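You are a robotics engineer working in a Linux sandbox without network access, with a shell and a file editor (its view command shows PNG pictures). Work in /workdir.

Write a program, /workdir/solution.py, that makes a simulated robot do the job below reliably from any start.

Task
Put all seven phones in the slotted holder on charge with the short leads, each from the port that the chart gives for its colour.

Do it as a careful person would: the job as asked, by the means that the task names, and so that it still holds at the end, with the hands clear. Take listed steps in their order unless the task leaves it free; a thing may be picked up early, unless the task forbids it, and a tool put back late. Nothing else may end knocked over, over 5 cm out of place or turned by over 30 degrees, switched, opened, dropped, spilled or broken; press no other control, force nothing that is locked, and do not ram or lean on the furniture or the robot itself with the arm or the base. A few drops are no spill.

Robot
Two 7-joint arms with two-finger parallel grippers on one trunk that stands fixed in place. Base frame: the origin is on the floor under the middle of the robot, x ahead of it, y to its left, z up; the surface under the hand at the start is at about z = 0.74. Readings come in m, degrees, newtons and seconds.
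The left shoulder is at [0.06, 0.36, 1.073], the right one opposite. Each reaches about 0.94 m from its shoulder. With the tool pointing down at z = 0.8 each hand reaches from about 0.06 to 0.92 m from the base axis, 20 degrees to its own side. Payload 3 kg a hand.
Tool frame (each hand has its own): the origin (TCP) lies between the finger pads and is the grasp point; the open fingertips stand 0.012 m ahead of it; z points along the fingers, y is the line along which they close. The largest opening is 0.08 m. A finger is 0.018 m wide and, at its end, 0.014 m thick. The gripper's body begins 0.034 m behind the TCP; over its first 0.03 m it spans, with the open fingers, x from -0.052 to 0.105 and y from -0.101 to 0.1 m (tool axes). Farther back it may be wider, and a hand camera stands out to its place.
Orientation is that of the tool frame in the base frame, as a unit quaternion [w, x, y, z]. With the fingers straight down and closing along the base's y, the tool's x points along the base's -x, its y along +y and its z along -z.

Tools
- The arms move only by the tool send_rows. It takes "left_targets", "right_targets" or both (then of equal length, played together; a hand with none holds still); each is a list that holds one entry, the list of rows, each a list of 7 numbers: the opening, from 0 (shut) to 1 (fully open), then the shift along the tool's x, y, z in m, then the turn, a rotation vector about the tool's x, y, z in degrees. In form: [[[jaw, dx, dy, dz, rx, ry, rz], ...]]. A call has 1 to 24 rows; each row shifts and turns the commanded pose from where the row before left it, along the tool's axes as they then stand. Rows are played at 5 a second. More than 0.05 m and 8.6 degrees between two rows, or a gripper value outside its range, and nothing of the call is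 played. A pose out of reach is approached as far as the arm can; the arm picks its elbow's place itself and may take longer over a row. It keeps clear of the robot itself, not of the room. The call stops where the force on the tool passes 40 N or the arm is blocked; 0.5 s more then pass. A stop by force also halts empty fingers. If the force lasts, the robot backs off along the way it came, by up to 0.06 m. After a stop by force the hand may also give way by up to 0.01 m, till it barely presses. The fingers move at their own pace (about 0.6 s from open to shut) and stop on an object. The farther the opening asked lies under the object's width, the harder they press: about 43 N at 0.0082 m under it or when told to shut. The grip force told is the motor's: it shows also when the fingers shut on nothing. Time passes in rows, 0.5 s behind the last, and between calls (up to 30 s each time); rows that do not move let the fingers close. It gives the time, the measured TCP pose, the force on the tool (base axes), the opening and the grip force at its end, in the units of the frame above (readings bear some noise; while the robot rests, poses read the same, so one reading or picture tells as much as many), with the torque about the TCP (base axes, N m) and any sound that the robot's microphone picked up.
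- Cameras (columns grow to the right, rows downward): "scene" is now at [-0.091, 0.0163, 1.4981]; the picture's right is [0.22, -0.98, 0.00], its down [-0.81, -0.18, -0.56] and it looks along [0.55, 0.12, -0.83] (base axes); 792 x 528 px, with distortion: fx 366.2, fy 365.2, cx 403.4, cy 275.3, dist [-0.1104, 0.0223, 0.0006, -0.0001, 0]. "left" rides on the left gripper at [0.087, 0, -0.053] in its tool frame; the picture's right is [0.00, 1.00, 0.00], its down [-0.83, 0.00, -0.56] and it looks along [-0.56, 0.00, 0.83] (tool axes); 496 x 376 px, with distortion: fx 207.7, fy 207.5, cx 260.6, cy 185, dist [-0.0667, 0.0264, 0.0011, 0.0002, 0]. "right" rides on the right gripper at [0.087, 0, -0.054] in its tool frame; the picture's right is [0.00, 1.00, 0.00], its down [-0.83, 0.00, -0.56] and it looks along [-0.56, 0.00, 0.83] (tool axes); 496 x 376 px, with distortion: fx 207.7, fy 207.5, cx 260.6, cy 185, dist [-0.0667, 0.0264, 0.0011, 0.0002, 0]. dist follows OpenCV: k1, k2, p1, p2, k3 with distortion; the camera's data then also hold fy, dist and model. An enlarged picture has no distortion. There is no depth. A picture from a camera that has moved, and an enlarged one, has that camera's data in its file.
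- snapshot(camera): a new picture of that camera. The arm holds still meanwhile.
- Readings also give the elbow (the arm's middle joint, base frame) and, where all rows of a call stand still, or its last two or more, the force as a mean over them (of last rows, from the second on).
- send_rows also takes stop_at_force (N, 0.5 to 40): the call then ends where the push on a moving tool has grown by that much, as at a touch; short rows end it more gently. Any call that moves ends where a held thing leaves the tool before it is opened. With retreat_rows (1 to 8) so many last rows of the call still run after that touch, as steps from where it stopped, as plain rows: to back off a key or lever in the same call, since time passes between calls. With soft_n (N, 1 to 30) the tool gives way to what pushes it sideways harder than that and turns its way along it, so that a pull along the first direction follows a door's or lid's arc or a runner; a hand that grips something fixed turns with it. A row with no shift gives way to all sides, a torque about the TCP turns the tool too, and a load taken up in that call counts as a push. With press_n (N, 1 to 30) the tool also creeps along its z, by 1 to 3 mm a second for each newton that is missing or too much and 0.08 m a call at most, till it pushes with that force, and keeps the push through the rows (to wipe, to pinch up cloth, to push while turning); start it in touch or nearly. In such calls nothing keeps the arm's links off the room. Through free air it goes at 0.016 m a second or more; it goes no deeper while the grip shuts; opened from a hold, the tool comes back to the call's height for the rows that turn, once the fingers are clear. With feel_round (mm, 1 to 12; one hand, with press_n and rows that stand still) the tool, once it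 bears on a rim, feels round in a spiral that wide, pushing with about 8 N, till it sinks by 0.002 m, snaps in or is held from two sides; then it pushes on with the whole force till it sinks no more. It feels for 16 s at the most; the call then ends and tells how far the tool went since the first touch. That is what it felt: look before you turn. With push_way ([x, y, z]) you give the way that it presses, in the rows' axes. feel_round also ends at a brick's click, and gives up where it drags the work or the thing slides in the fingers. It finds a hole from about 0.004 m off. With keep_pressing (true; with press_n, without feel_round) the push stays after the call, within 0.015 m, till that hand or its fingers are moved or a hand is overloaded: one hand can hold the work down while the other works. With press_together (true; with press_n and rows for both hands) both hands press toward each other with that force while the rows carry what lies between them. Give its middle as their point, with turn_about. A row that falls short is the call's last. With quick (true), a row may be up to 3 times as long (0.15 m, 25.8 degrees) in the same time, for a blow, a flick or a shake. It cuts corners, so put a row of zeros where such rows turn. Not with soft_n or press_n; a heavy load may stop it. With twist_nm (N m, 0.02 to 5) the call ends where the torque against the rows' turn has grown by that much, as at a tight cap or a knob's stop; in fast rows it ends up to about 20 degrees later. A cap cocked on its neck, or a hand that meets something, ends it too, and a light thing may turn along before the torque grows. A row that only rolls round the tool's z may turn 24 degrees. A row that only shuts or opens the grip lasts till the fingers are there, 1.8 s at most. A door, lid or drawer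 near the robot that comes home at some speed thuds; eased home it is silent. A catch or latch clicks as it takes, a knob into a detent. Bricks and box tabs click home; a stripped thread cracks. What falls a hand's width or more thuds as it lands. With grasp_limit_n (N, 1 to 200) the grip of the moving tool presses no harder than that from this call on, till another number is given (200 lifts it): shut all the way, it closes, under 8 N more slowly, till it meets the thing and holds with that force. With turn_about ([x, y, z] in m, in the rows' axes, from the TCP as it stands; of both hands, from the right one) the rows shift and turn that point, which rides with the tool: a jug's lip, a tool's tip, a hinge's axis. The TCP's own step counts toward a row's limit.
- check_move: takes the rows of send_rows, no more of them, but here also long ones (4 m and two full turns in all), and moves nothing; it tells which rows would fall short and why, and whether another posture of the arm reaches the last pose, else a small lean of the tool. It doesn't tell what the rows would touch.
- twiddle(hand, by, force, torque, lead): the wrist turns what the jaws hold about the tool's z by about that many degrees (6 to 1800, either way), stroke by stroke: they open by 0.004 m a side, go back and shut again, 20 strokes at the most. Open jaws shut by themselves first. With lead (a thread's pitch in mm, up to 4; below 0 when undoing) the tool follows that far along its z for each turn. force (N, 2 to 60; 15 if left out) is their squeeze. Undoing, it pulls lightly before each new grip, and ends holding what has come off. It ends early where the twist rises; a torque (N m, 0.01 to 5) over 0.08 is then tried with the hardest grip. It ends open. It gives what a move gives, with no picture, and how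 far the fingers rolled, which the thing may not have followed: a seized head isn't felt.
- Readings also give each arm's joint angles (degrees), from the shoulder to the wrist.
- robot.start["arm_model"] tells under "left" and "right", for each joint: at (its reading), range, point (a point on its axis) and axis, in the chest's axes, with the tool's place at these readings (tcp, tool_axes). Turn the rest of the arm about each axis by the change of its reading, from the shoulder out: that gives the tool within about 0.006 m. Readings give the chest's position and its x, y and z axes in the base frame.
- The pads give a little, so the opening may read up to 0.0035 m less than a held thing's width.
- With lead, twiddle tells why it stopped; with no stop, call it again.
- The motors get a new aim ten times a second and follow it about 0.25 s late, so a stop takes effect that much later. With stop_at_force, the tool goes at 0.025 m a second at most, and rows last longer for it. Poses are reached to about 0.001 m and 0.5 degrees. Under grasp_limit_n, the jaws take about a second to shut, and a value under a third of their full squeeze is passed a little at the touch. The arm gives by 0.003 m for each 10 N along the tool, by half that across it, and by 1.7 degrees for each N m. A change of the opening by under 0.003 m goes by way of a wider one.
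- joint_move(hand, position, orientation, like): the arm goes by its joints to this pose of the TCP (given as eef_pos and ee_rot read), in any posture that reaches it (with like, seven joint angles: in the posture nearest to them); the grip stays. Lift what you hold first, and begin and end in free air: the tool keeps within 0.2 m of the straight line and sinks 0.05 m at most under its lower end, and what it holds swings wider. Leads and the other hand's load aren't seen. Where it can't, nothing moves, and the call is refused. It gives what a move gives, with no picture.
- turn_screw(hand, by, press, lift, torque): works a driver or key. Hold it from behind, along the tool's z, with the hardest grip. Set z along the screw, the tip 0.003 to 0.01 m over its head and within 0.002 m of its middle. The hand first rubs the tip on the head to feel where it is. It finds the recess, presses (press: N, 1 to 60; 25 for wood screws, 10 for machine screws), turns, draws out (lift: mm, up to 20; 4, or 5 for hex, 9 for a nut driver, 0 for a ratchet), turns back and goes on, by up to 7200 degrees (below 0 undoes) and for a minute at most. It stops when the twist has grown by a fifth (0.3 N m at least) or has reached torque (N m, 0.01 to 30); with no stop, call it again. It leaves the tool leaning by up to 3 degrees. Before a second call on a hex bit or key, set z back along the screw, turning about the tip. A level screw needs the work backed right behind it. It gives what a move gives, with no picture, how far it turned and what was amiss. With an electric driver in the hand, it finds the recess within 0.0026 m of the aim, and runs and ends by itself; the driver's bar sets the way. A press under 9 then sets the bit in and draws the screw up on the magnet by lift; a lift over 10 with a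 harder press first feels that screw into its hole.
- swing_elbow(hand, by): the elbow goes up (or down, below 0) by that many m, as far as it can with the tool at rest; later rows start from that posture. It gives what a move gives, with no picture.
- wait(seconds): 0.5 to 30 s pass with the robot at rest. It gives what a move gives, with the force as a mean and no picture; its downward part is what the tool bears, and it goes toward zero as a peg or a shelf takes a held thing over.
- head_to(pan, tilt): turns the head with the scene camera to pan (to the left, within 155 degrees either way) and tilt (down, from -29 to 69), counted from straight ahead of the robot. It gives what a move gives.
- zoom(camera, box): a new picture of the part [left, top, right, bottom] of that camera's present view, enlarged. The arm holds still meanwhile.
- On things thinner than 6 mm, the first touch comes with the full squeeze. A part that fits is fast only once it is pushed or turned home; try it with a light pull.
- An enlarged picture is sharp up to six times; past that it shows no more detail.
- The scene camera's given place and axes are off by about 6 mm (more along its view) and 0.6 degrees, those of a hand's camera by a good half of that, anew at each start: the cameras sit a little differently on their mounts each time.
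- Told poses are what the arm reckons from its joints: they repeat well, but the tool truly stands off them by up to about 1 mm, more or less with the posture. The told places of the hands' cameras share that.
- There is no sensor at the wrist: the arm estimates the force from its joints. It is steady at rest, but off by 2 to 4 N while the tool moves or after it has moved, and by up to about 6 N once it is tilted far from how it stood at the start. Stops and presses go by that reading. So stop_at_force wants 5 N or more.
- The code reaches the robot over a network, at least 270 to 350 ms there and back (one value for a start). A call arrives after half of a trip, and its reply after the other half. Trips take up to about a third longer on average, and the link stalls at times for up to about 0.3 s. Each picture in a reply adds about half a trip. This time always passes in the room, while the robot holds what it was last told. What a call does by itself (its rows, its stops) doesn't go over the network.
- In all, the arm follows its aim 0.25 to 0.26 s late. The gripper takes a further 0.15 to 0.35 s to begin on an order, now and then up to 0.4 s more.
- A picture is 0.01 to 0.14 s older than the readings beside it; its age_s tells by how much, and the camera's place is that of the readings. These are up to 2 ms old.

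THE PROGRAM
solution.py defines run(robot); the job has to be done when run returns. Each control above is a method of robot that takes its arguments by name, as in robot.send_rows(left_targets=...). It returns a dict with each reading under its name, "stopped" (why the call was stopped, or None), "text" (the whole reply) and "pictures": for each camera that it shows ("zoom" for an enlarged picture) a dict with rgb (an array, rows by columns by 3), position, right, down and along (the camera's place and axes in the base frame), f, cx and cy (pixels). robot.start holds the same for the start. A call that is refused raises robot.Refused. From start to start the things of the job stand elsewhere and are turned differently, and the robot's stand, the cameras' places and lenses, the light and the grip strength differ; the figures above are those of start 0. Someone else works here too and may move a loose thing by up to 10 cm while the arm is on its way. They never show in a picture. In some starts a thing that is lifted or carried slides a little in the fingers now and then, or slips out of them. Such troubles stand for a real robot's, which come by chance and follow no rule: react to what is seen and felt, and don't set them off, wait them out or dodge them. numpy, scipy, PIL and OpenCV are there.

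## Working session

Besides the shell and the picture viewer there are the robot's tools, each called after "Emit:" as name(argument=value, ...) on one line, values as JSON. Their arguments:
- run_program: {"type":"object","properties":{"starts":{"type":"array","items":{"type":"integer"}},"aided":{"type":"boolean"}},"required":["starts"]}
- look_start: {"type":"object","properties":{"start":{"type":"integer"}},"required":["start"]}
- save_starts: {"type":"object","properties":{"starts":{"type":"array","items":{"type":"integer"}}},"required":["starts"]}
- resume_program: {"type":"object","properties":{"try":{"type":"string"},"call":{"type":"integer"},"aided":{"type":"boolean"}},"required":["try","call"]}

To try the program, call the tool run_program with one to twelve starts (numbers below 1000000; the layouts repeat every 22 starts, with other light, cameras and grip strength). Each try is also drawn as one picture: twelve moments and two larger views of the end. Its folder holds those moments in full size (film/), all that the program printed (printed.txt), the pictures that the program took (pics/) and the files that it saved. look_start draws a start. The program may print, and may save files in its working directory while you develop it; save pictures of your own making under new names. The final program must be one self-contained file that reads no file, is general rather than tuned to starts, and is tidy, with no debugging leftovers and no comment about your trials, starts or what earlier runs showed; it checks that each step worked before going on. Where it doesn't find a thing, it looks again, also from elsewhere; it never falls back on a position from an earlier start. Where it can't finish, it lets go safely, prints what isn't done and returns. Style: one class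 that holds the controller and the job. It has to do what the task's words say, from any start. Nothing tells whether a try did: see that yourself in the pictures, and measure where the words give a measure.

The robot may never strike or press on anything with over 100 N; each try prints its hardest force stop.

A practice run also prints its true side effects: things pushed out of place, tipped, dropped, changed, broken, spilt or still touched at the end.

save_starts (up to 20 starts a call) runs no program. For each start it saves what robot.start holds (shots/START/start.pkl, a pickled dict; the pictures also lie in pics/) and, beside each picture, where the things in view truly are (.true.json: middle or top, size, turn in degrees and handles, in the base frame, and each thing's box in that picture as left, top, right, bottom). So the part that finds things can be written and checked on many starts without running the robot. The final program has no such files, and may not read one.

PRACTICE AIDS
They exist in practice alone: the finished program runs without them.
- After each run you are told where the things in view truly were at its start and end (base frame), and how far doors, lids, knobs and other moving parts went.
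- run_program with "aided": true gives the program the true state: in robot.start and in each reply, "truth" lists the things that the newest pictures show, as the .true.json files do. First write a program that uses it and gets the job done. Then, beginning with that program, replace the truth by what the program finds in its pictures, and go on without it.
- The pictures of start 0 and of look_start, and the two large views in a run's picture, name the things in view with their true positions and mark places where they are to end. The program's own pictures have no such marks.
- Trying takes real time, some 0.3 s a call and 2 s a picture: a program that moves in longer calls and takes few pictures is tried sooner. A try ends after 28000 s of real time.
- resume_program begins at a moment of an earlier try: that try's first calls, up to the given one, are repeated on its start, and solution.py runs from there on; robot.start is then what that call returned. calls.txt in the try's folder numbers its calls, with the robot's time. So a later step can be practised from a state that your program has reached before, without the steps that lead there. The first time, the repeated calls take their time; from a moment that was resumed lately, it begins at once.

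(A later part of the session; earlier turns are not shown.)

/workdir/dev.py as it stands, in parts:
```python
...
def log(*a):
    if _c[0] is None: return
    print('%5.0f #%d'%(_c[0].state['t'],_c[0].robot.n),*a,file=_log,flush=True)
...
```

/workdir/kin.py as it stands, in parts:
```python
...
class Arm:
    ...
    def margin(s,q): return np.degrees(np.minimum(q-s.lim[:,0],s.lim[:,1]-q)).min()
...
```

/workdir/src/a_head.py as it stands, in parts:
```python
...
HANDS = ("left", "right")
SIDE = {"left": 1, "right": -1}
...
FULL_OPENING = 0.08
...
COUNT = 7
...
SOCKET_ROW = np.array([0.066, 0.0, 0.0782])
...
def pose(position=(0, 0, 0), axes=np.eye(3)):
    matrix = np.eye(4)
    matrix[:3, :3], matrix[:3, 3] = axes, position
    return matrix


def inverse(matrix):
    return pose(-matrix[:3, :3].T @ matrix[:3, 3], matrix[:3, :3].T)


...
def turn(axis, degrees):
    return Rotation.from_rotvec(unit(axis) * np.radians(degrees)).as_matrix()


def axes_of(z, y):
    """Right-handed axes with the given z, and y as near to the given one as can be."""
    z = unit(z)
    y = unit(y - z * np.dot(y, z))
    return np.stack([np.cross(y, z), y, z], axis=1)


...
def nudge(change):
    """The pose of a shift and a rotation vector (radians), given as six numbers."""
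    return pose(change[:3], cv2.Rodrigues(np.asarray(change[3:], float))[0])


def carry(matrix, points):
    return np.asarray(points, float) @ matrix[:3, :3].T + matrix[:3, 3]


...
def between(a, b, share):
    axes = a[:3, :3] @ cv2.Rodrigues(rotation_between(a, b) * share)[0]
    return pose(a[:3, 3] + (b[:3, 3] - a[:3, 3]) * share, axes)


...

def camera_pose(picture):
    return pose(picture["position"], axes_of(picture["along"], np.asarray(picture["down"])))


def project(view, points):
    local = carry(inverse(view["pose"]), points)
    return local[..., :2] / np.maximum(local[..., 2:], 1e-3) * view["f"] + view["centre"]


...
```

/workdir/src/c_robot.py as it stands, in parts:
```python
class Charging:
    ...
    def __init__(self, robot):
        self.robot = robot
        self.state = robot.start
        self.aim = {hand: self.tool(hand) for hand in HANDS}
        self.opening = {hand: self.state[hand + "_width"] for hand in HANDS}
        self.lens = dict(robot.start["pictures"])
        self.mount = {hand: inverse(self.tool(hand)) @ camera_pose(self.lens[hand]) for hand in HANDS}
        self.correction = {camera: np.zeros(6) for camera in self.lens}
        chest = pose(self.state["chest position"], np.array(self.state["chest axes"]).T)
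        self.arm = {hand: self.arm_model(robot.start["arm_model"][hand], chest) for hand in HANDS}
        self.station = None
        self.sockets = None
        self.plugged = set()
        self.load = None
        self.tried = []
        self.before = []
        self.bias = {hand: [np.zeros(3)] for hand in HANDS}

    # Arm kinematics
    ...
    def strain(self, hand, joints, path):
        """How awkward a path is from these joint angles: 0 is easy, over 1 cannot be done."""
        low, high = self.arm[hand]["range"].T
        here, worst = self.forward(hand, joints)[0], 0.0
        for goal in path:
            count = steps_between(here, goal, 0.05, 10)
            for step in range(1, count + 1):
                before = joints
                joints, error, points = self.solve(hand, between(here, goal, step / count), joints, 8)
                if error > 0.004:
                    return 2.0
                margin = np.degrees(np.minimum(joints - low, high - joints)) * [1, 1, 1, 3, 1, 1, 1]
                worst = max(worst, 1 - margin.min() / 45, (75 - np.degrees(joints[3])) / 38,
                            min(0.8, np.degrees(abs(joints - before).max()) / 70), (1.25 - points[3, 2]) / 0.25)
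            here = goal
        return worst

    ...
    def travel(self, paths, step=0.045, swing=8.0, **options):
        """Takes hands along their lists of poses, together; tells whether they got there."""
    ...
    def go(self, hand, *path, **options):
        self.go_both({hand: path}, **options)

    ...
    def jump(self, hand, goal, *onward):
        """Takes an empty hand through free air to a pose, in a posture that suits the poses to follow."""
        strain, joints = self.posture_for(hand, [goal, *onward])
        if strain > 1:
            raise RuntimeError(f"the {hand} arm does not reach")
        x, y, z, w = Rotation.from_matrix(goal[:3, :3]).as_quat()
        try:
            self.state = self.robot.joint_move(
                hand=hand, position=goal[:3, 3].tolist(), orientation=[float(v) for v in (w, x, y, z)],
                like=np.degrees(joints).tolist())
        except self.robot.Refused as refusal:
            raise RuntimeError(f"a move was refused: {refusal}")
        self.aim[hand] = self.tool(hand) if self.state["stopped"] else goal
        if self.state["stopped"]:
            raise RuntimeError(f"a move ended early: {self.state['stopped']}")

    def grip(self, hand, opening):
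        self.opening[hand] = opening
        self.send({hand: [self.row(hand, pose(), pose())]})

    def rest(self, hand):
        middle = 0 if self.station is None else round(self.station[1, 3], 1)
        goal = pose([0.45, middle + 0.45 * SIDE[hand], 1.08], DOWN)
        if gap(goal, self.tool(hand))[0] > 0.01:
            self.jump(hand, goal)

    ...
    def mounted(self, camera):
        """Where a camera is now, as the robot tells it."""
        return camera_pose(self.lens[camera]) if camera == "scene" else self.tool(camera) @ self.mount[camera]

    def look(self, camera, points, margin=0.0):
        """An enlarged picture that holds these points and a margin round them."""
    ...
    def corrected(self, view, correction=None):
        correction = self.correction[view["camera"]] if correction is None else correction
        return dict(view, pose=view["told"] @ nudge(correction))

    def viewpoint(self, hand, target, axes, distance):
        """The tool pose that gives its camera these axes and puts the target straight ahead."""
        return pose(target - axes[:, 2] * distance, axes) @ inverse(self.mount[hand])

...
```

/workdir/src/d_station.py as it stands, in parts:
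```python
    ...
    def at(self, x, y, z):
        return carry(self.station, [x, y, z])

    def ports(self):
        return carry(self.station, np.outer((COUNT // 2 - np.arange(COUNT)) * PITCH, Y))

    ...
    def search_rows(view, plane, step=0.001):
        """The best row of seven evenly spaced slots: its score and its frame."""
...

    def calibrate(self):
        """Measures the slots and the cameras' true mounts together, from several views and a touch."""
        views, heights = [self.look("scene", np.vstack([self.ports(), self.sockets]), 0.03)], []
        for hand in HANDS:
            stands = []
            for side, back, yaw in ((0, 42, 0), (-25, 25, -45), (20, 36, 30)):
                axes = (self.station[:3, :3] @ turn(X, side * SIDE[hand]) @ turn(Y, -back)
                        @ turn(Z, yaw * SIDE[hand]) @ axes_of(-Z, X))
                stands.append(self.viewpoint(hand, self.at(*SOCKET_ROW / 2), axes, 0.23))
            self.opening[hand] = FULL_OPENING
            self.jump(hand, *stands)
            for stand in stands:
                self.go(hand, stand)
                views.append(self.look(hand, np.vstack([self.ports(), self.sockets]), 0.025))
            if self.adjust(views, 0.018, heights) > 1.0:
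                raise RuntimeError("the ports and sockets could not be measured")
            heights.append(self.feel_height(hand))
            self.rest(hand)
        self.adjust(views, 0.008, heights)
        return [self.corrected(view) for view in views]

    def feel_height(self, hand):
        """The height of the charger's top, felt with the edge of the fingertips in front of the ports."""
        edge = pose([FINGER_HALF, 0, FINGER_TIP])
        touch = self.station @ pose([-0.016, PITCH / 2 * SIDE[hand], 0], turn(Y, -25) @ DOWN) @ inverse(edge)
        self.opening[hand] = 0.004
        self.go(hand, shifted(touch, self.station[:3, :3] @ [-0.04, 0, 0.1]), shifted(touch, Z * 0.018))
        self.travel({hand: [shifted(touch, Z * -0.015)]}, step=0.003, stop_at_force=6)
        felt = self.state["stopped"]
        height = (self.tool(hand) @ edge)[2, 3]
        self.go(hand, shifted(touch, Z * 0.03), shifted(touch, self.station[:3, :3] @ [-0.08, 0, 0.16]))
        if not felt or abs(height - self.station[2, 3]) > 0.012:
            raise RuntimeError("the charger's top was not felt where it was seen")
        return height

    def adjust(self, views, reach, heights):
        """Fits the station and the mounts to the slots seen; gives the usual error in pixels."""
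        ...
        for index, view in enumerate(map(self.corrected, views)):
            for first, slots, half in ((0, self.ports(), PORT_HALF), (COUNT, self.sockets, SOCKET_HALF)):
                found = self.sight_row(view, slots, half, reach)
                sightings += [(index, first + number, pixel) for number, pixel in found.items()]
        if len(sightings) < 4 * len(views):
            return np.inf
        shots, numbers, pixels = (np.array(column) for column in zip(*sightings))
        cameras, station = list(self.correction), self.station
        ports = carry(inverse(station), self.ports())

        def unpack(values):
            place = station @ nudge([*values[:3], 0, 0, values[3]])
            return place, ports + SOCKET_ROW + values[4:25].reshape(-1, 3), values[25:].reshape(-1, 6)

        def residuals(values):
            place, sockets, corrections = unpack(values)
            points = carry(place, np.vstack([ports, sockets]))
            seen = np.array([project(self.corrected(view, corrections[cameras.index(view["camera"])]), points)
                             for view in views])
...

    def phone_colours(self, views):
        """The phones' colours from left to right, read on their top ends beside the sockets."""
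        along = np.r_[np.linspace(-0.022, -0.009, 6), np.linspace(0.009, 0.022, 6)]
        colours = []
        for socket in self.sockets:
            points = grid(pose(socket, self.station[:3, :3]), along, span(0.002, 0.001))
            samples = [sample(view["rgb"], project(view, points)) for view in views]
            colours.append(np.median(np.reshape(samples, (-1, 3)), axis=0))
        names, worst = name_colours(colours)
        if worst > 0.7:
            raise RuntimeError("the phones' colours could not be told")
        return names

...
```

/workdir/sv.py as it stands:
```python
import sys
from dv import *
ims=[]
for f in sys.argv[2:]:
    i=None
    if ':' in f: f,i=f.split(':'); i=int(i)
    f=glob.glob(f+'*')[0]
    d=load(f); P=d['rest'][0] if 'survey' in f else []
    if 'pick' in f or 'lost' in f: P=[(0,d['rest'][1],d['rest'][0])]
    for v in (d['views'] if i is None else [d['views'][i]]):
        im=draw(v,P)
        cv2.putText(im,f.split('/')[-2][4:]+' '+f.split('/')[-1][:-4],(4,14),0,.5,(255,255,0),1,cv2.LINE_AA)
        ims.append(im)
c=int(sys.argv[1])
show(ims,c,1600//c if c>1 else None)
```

View /workdir/start0/pics/000_scene.png

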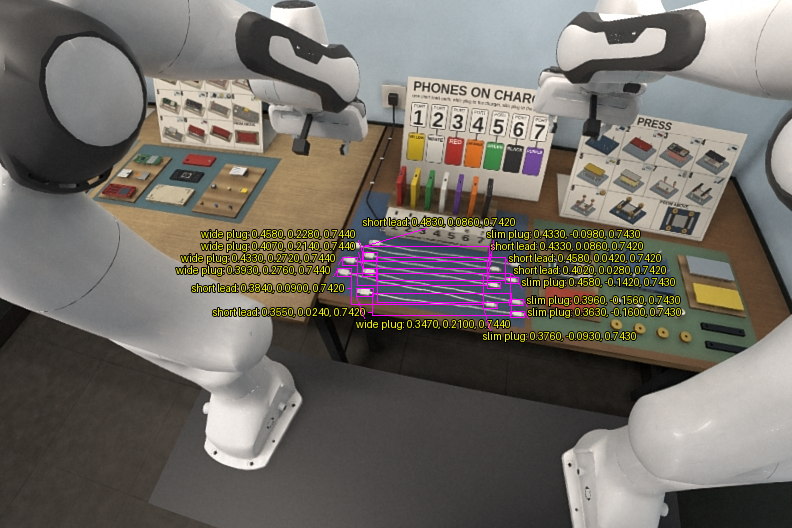

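```bash
cd /workdir && ls runs/012_start3 | head -60 && cat runs/012_start3/log.txt | cut -c1-220 && python3 sv.py 2 runs/012_start3/k005:0 runs/012_start3/k013:0 runs/012_start3/k021:0 runs/012_start3/k029:0
```

```text
calls.txt
film
film.png
k001_survey.pkl
k002_pick.pkl
k003_hover.pkl
k004_seated.pkl
k005_survey.pkl
k006_pick.pkl
k007_hover.pkl
k008_seated.pkl
k009_survey.pkl
k010_pick.pkl
k011_hover.pkl
k012_seated.pkl
k013_survey.pkl
k014_pick.pkl
k015_hover.pkl
k016_seated.pkl
k017_survey.pkl
k018_pick.pkl
k019_hover.pkl
k020_seated.pkl
k021_survey.pkl
k022_pick.pkl
k023_hover.pkl
k024_seated.pkl
k025_survey.pkl
k026_pick.pkl
k027_hover.pkl
k028_seated.pkl
k029_survey.pkl
k030_trouble.pkl
k031_survey.pkl
k032_trouble.pkl
k033_survey.pkl
k034_trouble.pkl
k035_survey.pkl
k036_trouble.pkl
k037_survey.pkl
k038_trouble.pkl
k039_end.pkl
log.txt
moves.txt
pics
printed.txt
solution.py
   46 #27 [ 0.6176 -0.0351  0.8019] yaw -0.03 [array([-2.9725, -0.8298, -3.3458]), array([-0.9084,  0.8948, -4.7565]), array([0.9069, 2.4662, 5.2497])]
   46 #27 PORT 7
   46 #30 pick left wide [-234 178 4.5] head 92 pitch 1 roll 3 strain 0.40 clear 0.102
   61 #35   fit 0.92 top 0.98 [-232 178 4.0] head 91 pitch 1 roll -1 crowd 0.00
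   67 #38   gripped 0.0149 [-0.2681 -0.165   0.5126] None
   68 #39   pass width lean 20 [0.     0.0107 0.0023]
   79 #44   taken 0.0149 0.0072 [-2.6, 0.9, 0.2]
   93 #52   seen 0.84 [0.4971 0.2606 0.    ] touch [-0.161  -0.4623  8.2684] False
   96 #53   felt [-1.361  -0.5623  0.3684] True  it sank and bears again, or is held from two sides; the commanded pose is now t
  104 #60   slims [('0.10', '0.98', '[-237 -216 3.7] head 179 pitch -0 roll -3'), ('3.26', '0.54', '[-68 -304 6.7] head -178 pitch 0 roll -60'), ('3.36', '0.60', '[-21 -305 5.4] head -2 pitch 1 roll 71')]
  104 #60 pick right slim [-237 -216 3.7] head 179 pitch -0 roll -3 strain 0.82 clear 0.171
  119 #65   fit 0.55 top 0.96 [-237 -216 5.7] head -179 pitch 2 roll -11 crowd 0.00
  124 #68   gripped 0.0108 [-0.3159 -0.2267 -0.2001] None
  125 #69   pass width lean 12 [0.     0.0088 0.0028]
  137 #74   taken 0.0108 0.0061 [-0.8, 5.0, 0.1]
  153 #82   seen 0.86 [0.2157 0.035  0.    ] touch [-0.2967 -0.3284  2.1846] False
  155 #83   felt [-0.3967 -0.8284 -0.2154] True it sank and bears again, or is held from two sides; the commanded pose is now th
  159 #86 PORT 6
  163 #90 pick left wide [-198 216 4.0] head 89 pitch -2 roll -0 strain 0.43 clear 0.086
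  176 #95   fit 0.94 top 0.98 [-196 216 5.3] head 90 pitch 4 roll -0 crowd 0.00
  180 #98   gripped 0.0149 [-0.2522 -0.0562  0.3076] None
  182 #99   pass width lean 20 [0.     0.0097 0.0024]
  193 #104   taken 0.0149 0.0073 [-2.5, -1.0, -0.8]
  207 #112   seen 0.84 [1.0366 0.1816 0.    ] touch [ 0.1807 -0.5833  3.4684] False
  211 #113   felt [-0.2193 -0.3833 -0.1316] True  it sank and bears again, or is held from two sides; the commanded pose is now t
  218 #120   slims [('0.35', '0.86', '[-210 -180 3.6] head 176 pitch -0 roll -3'), ('3.25', '0.56', '[-68 -304 6.7] head -178 pitch 0 roll -60'), ('3.29', '0.90', '[-40 -161 3.6] head -85 pitch -0 roll 0')]
  218 #120 pick right slim [-210 -180 3.6] head 176 pitch -0 roll -3 strain 0.70 clear 0.136
  231 #125   fit 0.63 top 0.88 [-210 -180 6.3] head 176 pitch 1 roll -7 crowd 0.00
  236 #128   gripped 0.0108 [-0.057  -0.0977  0.3607] None
  237 #129   pass width lean 20 [0.     0.0098 0.0025]
  252 #134   taken 0.0108 0.006 [-1.8, 4.5, 1.2]
  267 #142   seen 0.84 [0.4869 0.5498 0.    ] touch [ 0.2177 -0.3334  1.4208] True
  271 #145 PORT 5
  275 #149 pick left wide [-168 148 6.1] head 85 pitch -1 roll -47 strain 0.33 clear 0.034
  287 #154   fit 0.94 top 0.97 [-165 148 3.7] head 87 pitch 1 roll -1 crowd 0.03
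  292 #157   gripped 0.0151 [-0.301  -0.3904  0.3235] None
  294 #158   pass width lean 20 [0.     0.0108 0.0021]
  305 #163   taken 0.0149 0.007 [-3.7, 2.6, 0.3]
  319 #171   seen 0.83 [0.822  0.3846 0.    ] touch [-0.0236 -0.5863  5.3684] False
  325 #172   felt [-0.4236 -0.8863  0.2684] True  it sank and bears again, or is held from two sides; the commanded pose is now t
  332 #179   slims [('0.43', '0.93', '[-137 -189 6.6] head -71 pitch 1 roll 39'), ('2.21', '0.92', '[-191 -240 3.4] head -155 pitch 0 roll 0'), ('3.23', '0.57', '[-68 -304 6.7] head -178 pitch 0 roll -61')]
  332 #179 pick right slim [-137 -189 6.6] head -71 pitch 1 roll 39 strain 0.25 clear 0.013
  344 #184   fit 0.89 top 0.97 [-135 -191 5.8] head -70 pitch -0 roll 27 crowd 0.00
  350 #187   gripped 0.0122 [ 0.2693 -0.4416  0.1095] None
  351 #188   pass width lean 12 [0.     0.0088 0.0029]
  362 #193   taken 0.0108 0.006 [-1.4, 4.7, 1.4]
  377 #201   seen 0.84 [ 0.8439 -0.1039  0.    ] touch [ 0.0688 -0.1989  4.4131] False
  381 #202   felt [-1.0312  0.3011 -1.7869] True it sank and bears again, or is held from two sides; the commanded pose is now th
  385 #205 PORT 4
  389 #209 pick left wide [-73 227 3.9] head 95 pitch 0 roll 2 strain 0.28 clear 0.050
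  404 #214   fit 0.95 top 0.98 [-72 227 4.1] head 95 pitch 2 roll -0 crowd 0.00
  410 #217   gripped 0.0149 [0.2883 0.1224 0.3667] None
  418 #220   pass width lean 20 [0.     0.0103 0.0026]
  429 #225   taken 0.0149 0.007 [-1.8, 1.5, -0.4]
  444 #233   seen 0.82 [0.6719 0.4154 0.    ] touch [-0.2923 -0.5171  9.2684] False
  447 #234   felt [-1.1923 -0.7171  0.9684] True  it sank and bears again, or is held from two sides; the commanded pose is now t
  455 #241   slims [('3.28', '0.87', '[-59 -226 3.4] head -87 pitch -1 roll 1'), ('3.34', '0.60', '[-21 -305 5.4] head -2 pitch 1 roll 70'), ('3.37', '0.50', '[-117 28 6.4] head 96 pitch 0 roll 50')]
  455 #241 TROUBLE the lead's free end was not found
  455 #247   slims [('3.28', '0.87', '[-59 -226 3.4] head -87 pitch -1 roll 1'), ('3.33', '0.60', '[-21 -305 5.4] head -2 pitch 1 roll 71'), ('3.37', '0.50', '[-117 28 6.4] head 96 pitch 0 roll 50')]
  455 #247 TROUBLE the lead's free end was not found
  455 #253   slims [('3.28', '0.87', '[-59 -226 3.4] head -87 pitch -1 roll 1'), ('3.33', '0.61', '[-21 -305 5.4] head -2 pitch 1 roll 71'), ('3.48', '0.79', '[-103 -232 2.9] head -87 pitch -1 roll 1')]
  455 #253 TROUBLE the lead's free end was not found
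  455 #259   slims [('3.28', '0.87', '[-59 -226 3.4] head -87 pitch -1 roll 1'), ('3.33', '0.61', '[-21 -305 5.4] head -2 pitch 1 roll 71'), ('3.37', '0.50', '[-117 28 6.4] head 96 pitch 0 roll 50')]
  455 #259 TROUBLE the lead's free end was not found
  455 #265   slims [('3.28', '0.87', '[-59 -226 3.4] head -87 pitch -1 roll 1'), ('3.33', '0.60', '[-21 -305 5.4] head -2 pitch 1 roll 71'), ('3.48', '0.79', '[-103 -232 2.9] head -87 pitch -1 roll 1')]
  455 #265 TROUBLE the lead's free end was not found
```

View /workdir/viz/a.png

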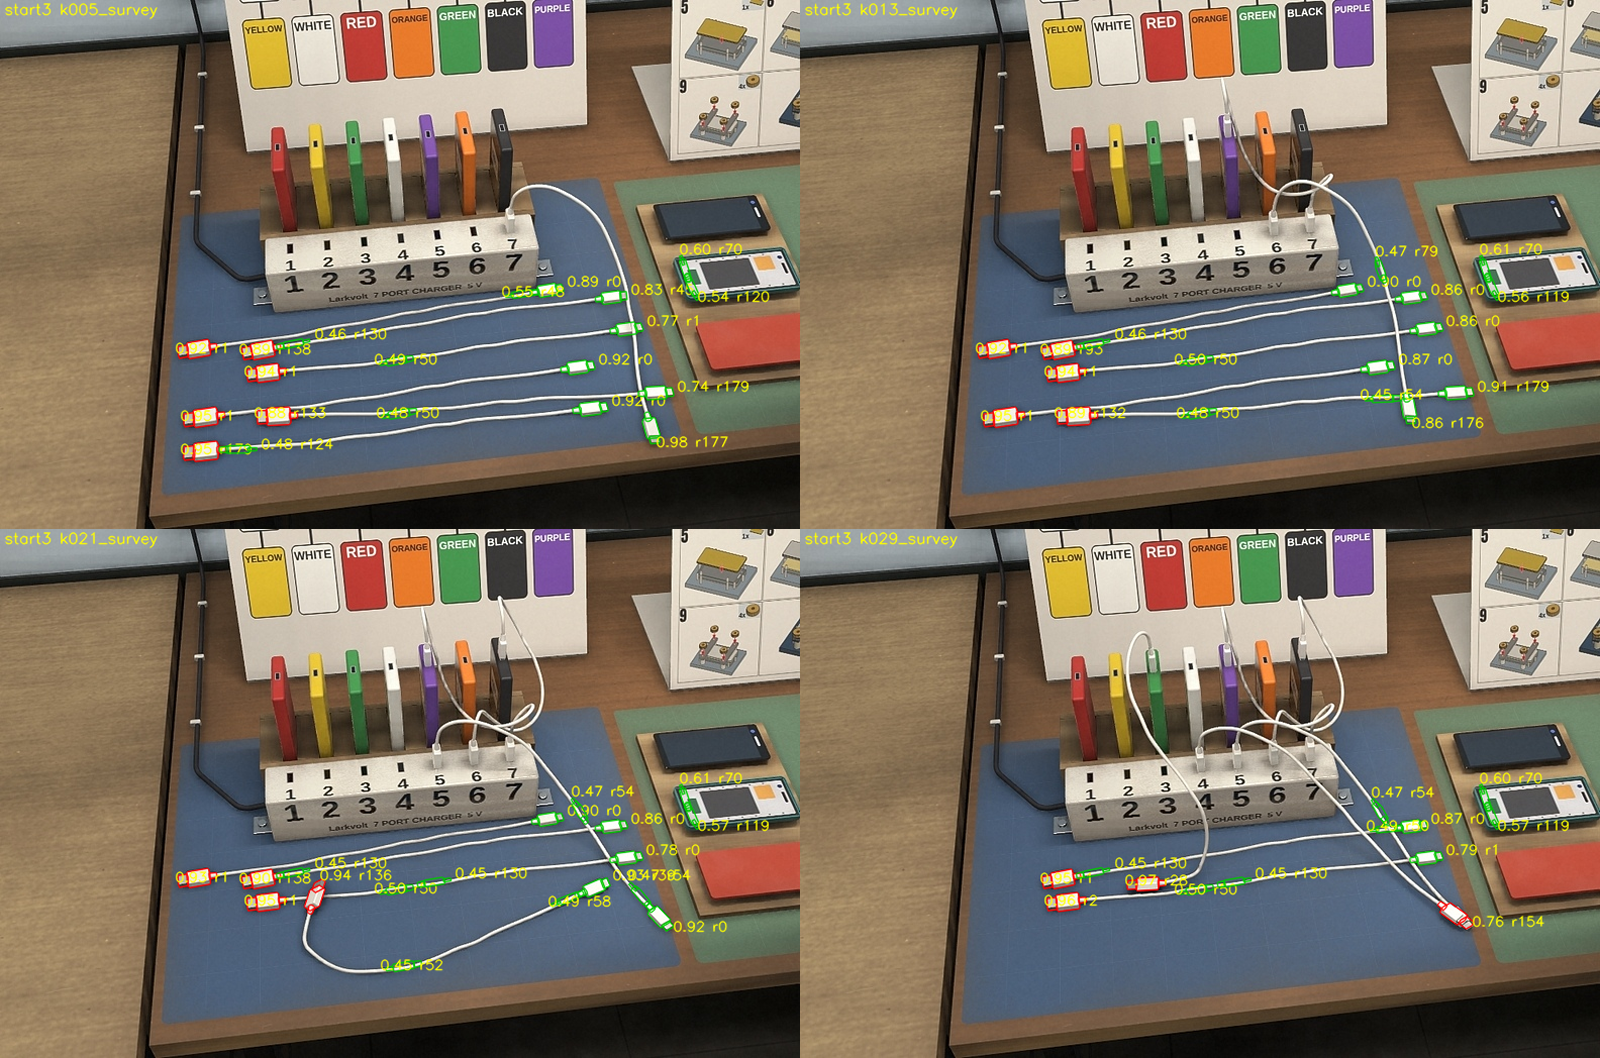

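```bash
cd /workdir && cp -r src src_old1 && python3 - <<'EOF'
import re
def sub(path, old, new, count=1):
    s=open(path).read()
    assert old in s, (path, old[:60])
    open(path,'w').write(s.replace(old,new,count))

# ---- calibration
p='src/d_station.py'
s=open(p).read()
a=s.index('    def calibrate(self):'); b=s.index('    def feel_height')
s=s[:a]+'''    def calibrate(self):
        """Measures the slots and the cameras' true mounts together, from several views and a touch."""
        views, heights = [self.look("scene", np.vstack([self.ports(), self.sockets]), 0.03)], []
        for hand in HANDS:
            stands = []
            for side, back, yaw in ((0, 42, 0), (-25, 25, -45), (20, 36, 30)):
                axes = (self.station[:3, :3] @ turn(X, side * SIDE[hand]) @ turn(Y, -back)
                        @ turn(Z, yaw * SIDE[hand]) @ axes_of(-Z, X))
                stands.append(self.viewpoint(hand, self.at(*SOCKET_ROW / 2), axes, 0.23))
            self.opening[hand] = FULL_OPENING
            self.jump(hand, *stands)
            for stand in stands:
                self.go(hand, stand)
                if len(views) == 1:
                    self.refind_station(hand)
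                views.append(self.look(hand, np.vstack([self.ports(), self.sockets]), 0.025))
            if self.adjust(views, 0.012, heights) > 1.0:
                raise RuntimeError("the ports and sockets could not be measured")
            heights.append(self.feel_height(hand))
            self.rest(hand)
        if self.adjust(views, 0.006, heights) > 1.0:
            raise RuntimeError("the ports and sockets could not be measured")
        return [self.corrected(view) for view in views]

    def refind_station(self, hand):
        """Finds the rows anew from close by, and moves the head camera's reckoning along."""
        score, station = self.search_rows(self.look(hand, np.vstack([self.ports(), self.sockets]), 0.05), self.station)
        if score < 0.5:
            raise RuntimeError("the charger is not where the head saw it")
        self.correction["scene"][:3] += self.mounted("scene")[:3, :3].T @ (station - self.station)[:3, 3]
        self.station = station
        self.sockets = self.ports() + station[:3, :3] @ SOCKET_ROW

'''+s[b:]
a=s.index('        def unpack(values):'); b=s.index('    def phone_colours')
s=s[:a]+'''        play = np.array([[0.006, 0.006, 0.015, 0.01, 0.01, 0.01] if camera == "scene"
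                         else np.repeat([0.0035, 0.006], 3) for camera in cameras])

        def unpack(values):
            place, sockets, corrections, wobbles = np.split(values, np.cumsum([4, 3 * COUNT, play.size]))
            return (station @ nudge([*place[:3], 0, 0, place[3]]), sockets.reshape(-1, 3),
                    corrections.reshape(-1, 6), wobbles.reshape(-1, 6))

        def residuals(values):
            place, offsets, corrections, wobbles = unpack(values)
            points = carry(place, np.vstack([ports, ports + SOCKET_ROW + offsets]))
            seen = np.array([project(self.corrected(view, corrections[cameras.index(view["camera"])] + wobble), points)
                             for view, wobble in zip(views, wobbles)])
            parts = ((seen[shots, numbers] - pixels) / 0.4, offsets / 0.001, (place[2, 3] - np.array(heights)) / 0.0005,
                     corrections / play, wobbles / np.repeat([0.0006, 0.002], 3))
            return np.concatenate([part.ravel() for part in parts])

        guess = np.r_[np.zeros(4 + 3 * COUNT), *self.correction.values(), np.zeros(6 * len(views))]
        fit = least_squares(residuals, guess, loss="soft_l1", f_scale=2, x_scale=0.001)
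        self.station, offsets, corrections, _ = unpack(fit.x)
        self.sockets = carry(self.station, ports + SOCKET_ROW + offsets)
        self.correction = dict(zip(cameras, corrections))
        return 0.4 * np.median(abs(fit.fun[:2 * len(sightings)]))

'''+s[b:]
s=s.replace('''        ports = carry(inverse(station), self.ports())

        play''','''        ports = carry(inverse(station), self.ports())
        play''')
open(p,'w').write(s)

# ---- robot
p='src/c_robot.py'
sub(p,'''                worst = max(worst, 1 - margin.min() / 45, (75 - np.degrees(joints[3])) / 38,
                            min(0.8, np.degrees(abs(joints - before).max()) / 70), (1.25 - points[3, 2]) / 0.25)''',
'''                elbow, wrist = np.degrees(joints[[3, 5]])
                worst = max(worst, 1 - margin.min() / 45, (75 - elbow) / 45, (25 - wrist) / 45,
                            min(0.8, np.degrees(abs(joints - before).max()) / 70), (1.25 - points[3, 2]) / 0.25)''')
sub(p,'''    def grip(self, hand, opening):''','''    def bring(self, hand, goal, *onward):
        """Carries a load to a pose by the way of turning that suits the arm, else by its joints."""
        start, joints = self.aim[hand], self.joints(hand)
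        strain, route = min(((self.strain(hand, joints, route + list(onward)) + 0.1 * index, route)
                             for index, route in enumerate(routes(start, goal))), key=lambda option: option[0])
        log("  bring", hand, "%.2f" % strain, len(route)) if strain > 0.7 or len(route) > 1 else 0  # DBG
        if strain < 1.2 and self.travel({hand: route}):
            return
        if self.state["stopped"]:
            raise RuntimeError(f"a move ended early: {self.state['stopped']}")
        self.jump(hand, goal, *onward)

    def grip(self, hand, opening):''')
sub(p,'"""Takes an empty hand through free air','"""Takes a hand through free air')
sub(p,'''        self.plugged = set()
        self.load = None
        self.tried = []
        self.before = []
        self.bias = {hand: [np.zeros(3)] for hand in HANDS}
''','''        self.targets = None
        self.overview = None
        self.load = None
        self.tried = []
''')
sub('src/a_head.py','''def camera_pose(picture):''','''def routes(a, b):
    """Ways for a hand between two poses: straight, upright in between, and the long way round."""
    (ax, ay), (bx, by) = a[:2, 1], b[:2, 1]
    swing = np.degrees(np.arctan2(ax * by - ay * bx, ax * bx + ay * by))
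    yield [b]
    for total in (swing, swing - np.copysign(360, swing)):
        yield [pose(between(a, b, share)[:3, 3], turn(Z, total * share) @ axes_of(-Z, a[:3, 1]))
               for share in (1 / 3, 2 / 3)] + [b]


def camera_pose(picture):''')
EOF
sed -n 1,60p t16.py; grep -n "" runs/012_start10/log.txt | cut -c1-200 | tail -30; grep -n "" runs/012_start0/log.txt | cut -c1-200 | tail -30
```

```text
from dv import *
import sys
c=Charging(R)
def sim(hand,j,path):
    here=c.forward(hand,j)[0]; J=[j]; ok=True
    for goal in path:
        n=steps_between(here,goal,.02,4)
        for s in range(1,n+1):
            j,e,p=c.solve(hand,between(here,goal,s/n),j,6); J.append(j)
            ok&=e<.004
        here=goal
    return np.degrees(J),ok
def starts(hand,P):
    out=[]
    heading=(np.degrees(np.arctan2(-SIDE[hand]*P[1,0],-P[0,0]))+250)%360-250
    for sw in (0,30,-30,60):
      for q5 in (0,90):
        j,e,_=c.solve(hand,P,np.radians(POSTURE+[sw,0,-sw,0,q5,0,heading+20-q5]),60)
        if e<.002: out.append(j)
    return out
PERM=[1,3,0,5,2,6,4]
if __name__=='__main__':
 for xy in ((0.568,0.115),(0.568,0.065),(0.568,-0.085),(0.718,0.065),(0.718,-0.035)):
    c.station=pose([*xy,0.802]); c.sockets=c.ports()+SOCKET_ROW
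    for giver,kind,slots in (('left','wide',c.ports()[[0,6]]),('right','slim',c.sockets[[0,6]]),('left','slim',c.sockets[[0,6]])):
      for slot in slots:
        taker=OTHER[giver]; lean=c.lean_for(taker,kind,slot)
        take=c.taker_pose(giver,'width',lean); ready=shifted(take@pose([.03,0,-.04]),Z*.08)
        way=c.way_in(kind,slot,lean); o=[]
        for det in (None,20,35):
            mid=[] if det is None else [pose(take[:3,3]+Z*.02,turn(Y,lean+det-20)@take[:3,:3]),pose((take[:3,3]+way[0][:3,3])/2+Z*.02,DOWN)]
            r=[sim(taker,j,[ready,take,*mid,*way]) for j in starts(taker,ready)]
            o.append(' '.join(('%3d'%J[:,5].min() if ok else '  X') for J,ok in r))
        print(xy,taker[0],kind,'y%5.2f'%slot[1],lean,' | '.join(o))
25:  210 #113   felt [-0.7481 -1.2244 -1.7269] True  it sank and bears again, or is held from two sides; the commanded pose is now t
26:  217 #120   slims [('0.15', '0.97', '[-195 -174 7.5] head 175 pitch -0 roll -35'), ('3.21', '0.50', '[-164 28 6.4] head 95 pitch 0 roll 49'), ('3.34', '0.61', '[-19 -303 6.2] head -1 pitch 0 roll 
27:  217 #120 pick right slim [-195 -174 7.5] head 175 pitch -0 roll -35 strain 0.43 clear 0.120
28:  230 #125   fit 0.97 top 0.98 [-192 -175 6.4] head 174 pitch 0 roll -34 crowd 0.00
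29:  235 #128   gripped 0.0125 [-0.2337 -0.249  -0.1002] None
30:  236 #129 TROUBLE the slim plug is not in the fingers
31:  245 #139   slims [('0.09', '0.99', '[-196 -95 6.5] head 156 pitch -0 roll -45'), ('3.21', '0.50', '[-164 28 6.4] head 95 pitch 0 roll 49'), ('3.31', '0.62', '[-20 -303 6.1] head -1 pitch 0 roll 7
32:  245 #139 pick right slim [-196 -95 6.5] head 156 pitch -0 roll -45 strain 0.61 clear 0.107
33:  258 #144   fit 0.95 top 0.99 [-195 -97 7.1] head 156 pitch 0 roll -43 crowd 0.00
34:  264 #147   gripped 0.0059 [-0.2567  0.6134  1.2786] None
35:  265 #148   pass thick lean 42 [0.     0.0085 0.0029]
36:  270 #149 TROUBLE the left arm does not reach
37:  280 #159   slims [('0.25', '0.87', '[-238 -74 6.3] head -179 pitch -0 roll -33'), ('3.21', '0.50', '[-164 28 6.4] head 96 pitch 0 roll 49'), ('3.31', '0.63', '[-20 -303 6.1] head -1 pitch 0 roll 
38:  280 #159 pick right slim [-238 -74 6.3] head -179 pitch -0 roll -33 strain 0.50 clear 0.164
39:  293 #164   fit 0.85 top 0.95 [-237 -75 5.7] head -179 pitch 1 roll -27 crowd 0.00
40:  299 #167   gripped 0.0109 [0.1949 0.301  0.0093] None
41:  300 #168   pass width lean 42 [0.     0.0084 0.0023]
42:  304 #169 TROUBLE the left arm does not reach
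43:  315 #179   slims [('0.22', '0.97', '[-214 -97 4.1] head -129 pitch 2 roll -13'), ('3.21', '0.50', '[-164 28 6.5] head 95 pitch 0 roll 49'), ('3.32', '0.62', '[-19 -303 6.2] head -1 pitch 0 roll 7
44:  315 #179 pick right slim [-214 -97 4.1] head -129 pitch 2 roll -13 strain 0.28 clear 0.091
45:  328 #184   fit 0.94 top 0.96 [-215 -99 4.9] head -128 pitch -1 roll -25 crowd 0.00
46:  334 #187   gripped 0.0109 [0.2341 0.3688 0.0549] None
47:  335 #188   pass width lean 42 [0.     0.0097 0.002 ]
48:  338 #189 TROUBLE the left arm does not reach
49:  348 #199   slims [('0.27', '0.94', '[-218 -101 4.0] head -131 pitch 1 roll -1'), ('3.21', '0.50', '[-164 28 6.4] head 96 pitch 0 roll 49'), ('3.31', '0.62', '[-20 -303 6.1] head -1 pitch 0 roll 7
50:  348 #199 pick right slim [-218 -101 4.0] head -131 pitch 1 roll -1 strain 0.25 clear 0.098
51:  362 #204   fit 0.83 top 0.93 [-219 -102 5.6] head -131 pitch 1 roll 6 crowd 0.00
52:  366 #207   gripped 0.0109 [ 0.2617 -0.0552 -0.0687] None
53:  368 #208   pass width lean 42 [0.     0.0095 0.0023]
54:  371 #209 TROUBLE the left arm does not reach
5:   69 #38   gripped 0.0146 [-0.0634  0.0729 -0.1574] None
6:   70 #39   pass width lean 20 [0.     0.0105 0.0025]
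7:   82 #44   taken 0.0146 0.0072 [1.3, 0.7, -0.2]
8:   95 #51 TROUBLE a move ended early: out of reach
9:  106 #61 pick left wide [-176 220 3.7] head 86 pitch -1 roll -1 strain 0.60 clear 0.071
10:  119 #66   fit 0.91 top 0.98 [-178 219 3.8] head 87 pitch 2 roll -0 crowd 0.00
11:  124 #69   gripped 0.0146 [-0.0211  0.5843 -0.0638] None
12:  126 #70   pass width lean 20 [0.     0.0102 0.0031]
13:  138 #75   taken 0.0146 0.007 [0.5, -1.1, -0.8]
14:  153 #82 TROUBLE a move ended early: out of reach
15:  163 #92 pick left wide [-176 -230 8.8] head -93 pitch 2 roll -36 strain 2.00 clear 0.086
16:  163 #92 TROUBLE the left arm does not reach
17:  163 #98 pick left wide [-136 216 4.0] head 88 pitch -2 roll -2 strain 0.42 clear 0.056
18:  185 #103   fit 0.93 top 0.98 [-138 215 3.1] head 90 pitch 1 roll -3 crowd 0.00
19:  190 #106   gripped 0.0146 [-0.0275  0.0649  0.0821] None
20:  199 #109   pass width lean 20 [0.     0.0113 0.0025]
21:  210 #114   taken 0.0146 0.007 [0.5, 1.0, 0.8]
22:  223 #121 TROUBLE a move ended early: out of reach
23:  233 #131 pick left wide [-162 158 3.8] head 87 pitch -1 roll -1 strain 0.45 clear 0.028
24:  247 #136   fit 0.96 top 0.99 [-163 157 3.7] head 88 pitch 1 roll -1 crowd 0.00
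25:  252 #139   gripped 0.0146 [ 0.1854 -0.1238  0.0361] None
26:  260 #142   pass width lean 20 [0.     0.0105 0.0024]
27:  271 #147   taken 0.0146 0.007 [1.2, -0.4, -3.1]
28:  286 #155   seen 0.77 [1.4699 0.2061 0.    ] touch [-0.0091 -0.6589  8.8385] False
29:  295 #156   felt [-1.0091 -0.9589  0.8385] False  it sank and bears again, or is held from two sides; the commanded pose is now t
30:  301 #161   seen 0.82 [1.2677 0.258  0.    ] touch [ 0.2931 -0.8108  1.7385] False
31:  308 #162   felt [-1.2069 -2.0108  0.5385] False  it sank and bears again, or is held from two sides; the commanded pose is now t
32:  313 #167   seen 0.82 [1.3987 0.4386 0.    ] touch [-0.2379 -0.7914  6.6385] False
33:  319 #168   felt [-0.0379 -0.6914  1.6385] False  it sank and bears again, or is held from two sides; the commanded pose is now t
34:  320 #170 TROUBLE the wide plug did not go in
```

```bash
cd /workdir && ls runs/012_start0 | tr '\n' ' '; grep -E "^1(4[7-9]|5[0-9]|6[0-9]) " runs/012_start0/moves.txt | cut -c1-230; python3 sv.py 3 $(ls runs/012_start0/k*hover* runs/012_start0/k*seated* | sort | sed 's/.pkl//')
```

```text
calls.txt film film.png k001_survey.pkl k002_pick.pkl k003_hover.pkl k004_trouble.pkl k005_survey.pkl k006_pick.pkl k007_hover.pkl k008_trouble.pkl k009_survey.pkl k010_trouble.pkl k011_survey.pkl k012_pick.pkl k013_hover.pkl k014_trouble.pkl k015_survey.pkl k016_pick.pkl k017_hover.pkl k018_seated.pkl k019_hover.pkl k020_seated.pkl k021_hover.pkl k022_seated.pkl k023_trouble.pkl k024_end.pkl log.txt moves.txt pics printed.txt solution.py 147 271.4 send_ r n1 p[0.414, 0.07, 0.898] q[61, 14, -8, 130, 148, 15, -82] F[1.2, -0.4, -3.1] w0.0070  
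148 272.8 send_ l n1 p[0.418, 0.096, 0.886] q[23, 5, 1, 151, 94, 50, -150] F[-1.5, -0.6, 1.9] w0.0296  
149 274.1 send_ l n2 p[0.419, 0.151, 0.912] q[18, -2, -4, 155, 84, 53, -146] F[0.7, -1.0, 1.3] w0.0296  
150 275.9 send_ l n4 p[0.419, 0.271, 0.992] q[6, -17, -14, 156, 57, 66, -135] F[0.7, -1.0, 1.3] w0.0296  
151 279.6 joint l n0 p[0.45, 0.55, 1.08] q[-7, -21, -18, 138, -7, 62, -20] F[-1.3, 0.8, 2.0] w0.0296  
152 282.9 send_ r n9 p[0.562, -0.049, 0.848] q[77, 33, -40, 128, 29, 12, 18] F[1.0, 0.2, -0.3] w0.0070  
154 284.6 send_ r n1 p[0.563, -0.048, 0.84] q[76, 34, -38, 128, 30, 12, 17] F[1.2, -0.3, 0.4] w0.0070  
155 286.3 send_ r n6 p[0.564, -0.049, 0.836] q[75, 34, -38, 128, 30, 11, 17] F[1.4, 1.0, -1.0] w0.0070 stopped in row 4 (right hand): the force on the tool changed by as much as was asked; the commanded pose now l 
156 294.7 send_ r n3 p[0.563, -0.049, 0.828] q[72, 34, -34, 128, 31, 8, 16] F[0.3, -1.5, -1.3] w0.0070 stopped in row 3 (right hand): it sank and bears again, or is held from two sides; the commanded pose is now t 
158 296.8 send_ r n3 p[0.563, -0.048, 0.848] q[77, 32, -40, 128, 28, 13, 18] F[-0.3, -0.2, -0.2] w0.0070  
160 298.4 send_ r n1 p[0.564, -0.048, 0.84] q[75, 33, -38, 128, 29, 12, 18] F[0.5, 0.2, -1.7] w0.0070  
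161 300.6 send_ r n6 p[0.564, -0.049, 0.829] q[73, 34, -36, 127, 30, 11, 17] F[1.1, 1.1, -0.8] w0.0070 stopped in row 6 (right hand): the force on the tool changed by as much as was asked; the commanded pose now l 
162 307.8 send_ r n3 p[0.562, -0.05, 0.827] q[70, 33, -32, 129, 31, 6, 15] F[-1.7, 1.1, -0.4] w0.0070 stopped in row 3 (right hand): it sank and bears again, or is held from two sides; the commanded pose is now t 
164 309.8 send_ r n3 p[0.563, -0.048, 0.848] q[76, 32, -39, 128, 28, 12, 19] F[1.6, -0.1, 0.1] w0.0070  
166 311.3 send_ r n1 p[0.564, -0.048, 0.84] q[74, 33, -37, 128, 28, 12, 18] F[0.7, -1.7, 0.5] w0.0070  
167 312.9 send_ r n6 p[0.564, -0.049, 0.834] q[74, 34, -36, 128, 29, 11, 18] F[0.9, -2.1, 0.1] w0.0070 stopped in row 4 (right hand): the force on the tool changed by as much as was asked; the commanded pose now l 
168 318.8 send_ r n3 p[0.564, -0.049, 0.828] q[72, 34, -35, 127, 29, 10, 18] F[-0.2, -1.7, -0.8] w0.0070 stopped in row 3 (right hand): it sank and bears again, or is held from two sides; the commanded pose is now t 
```

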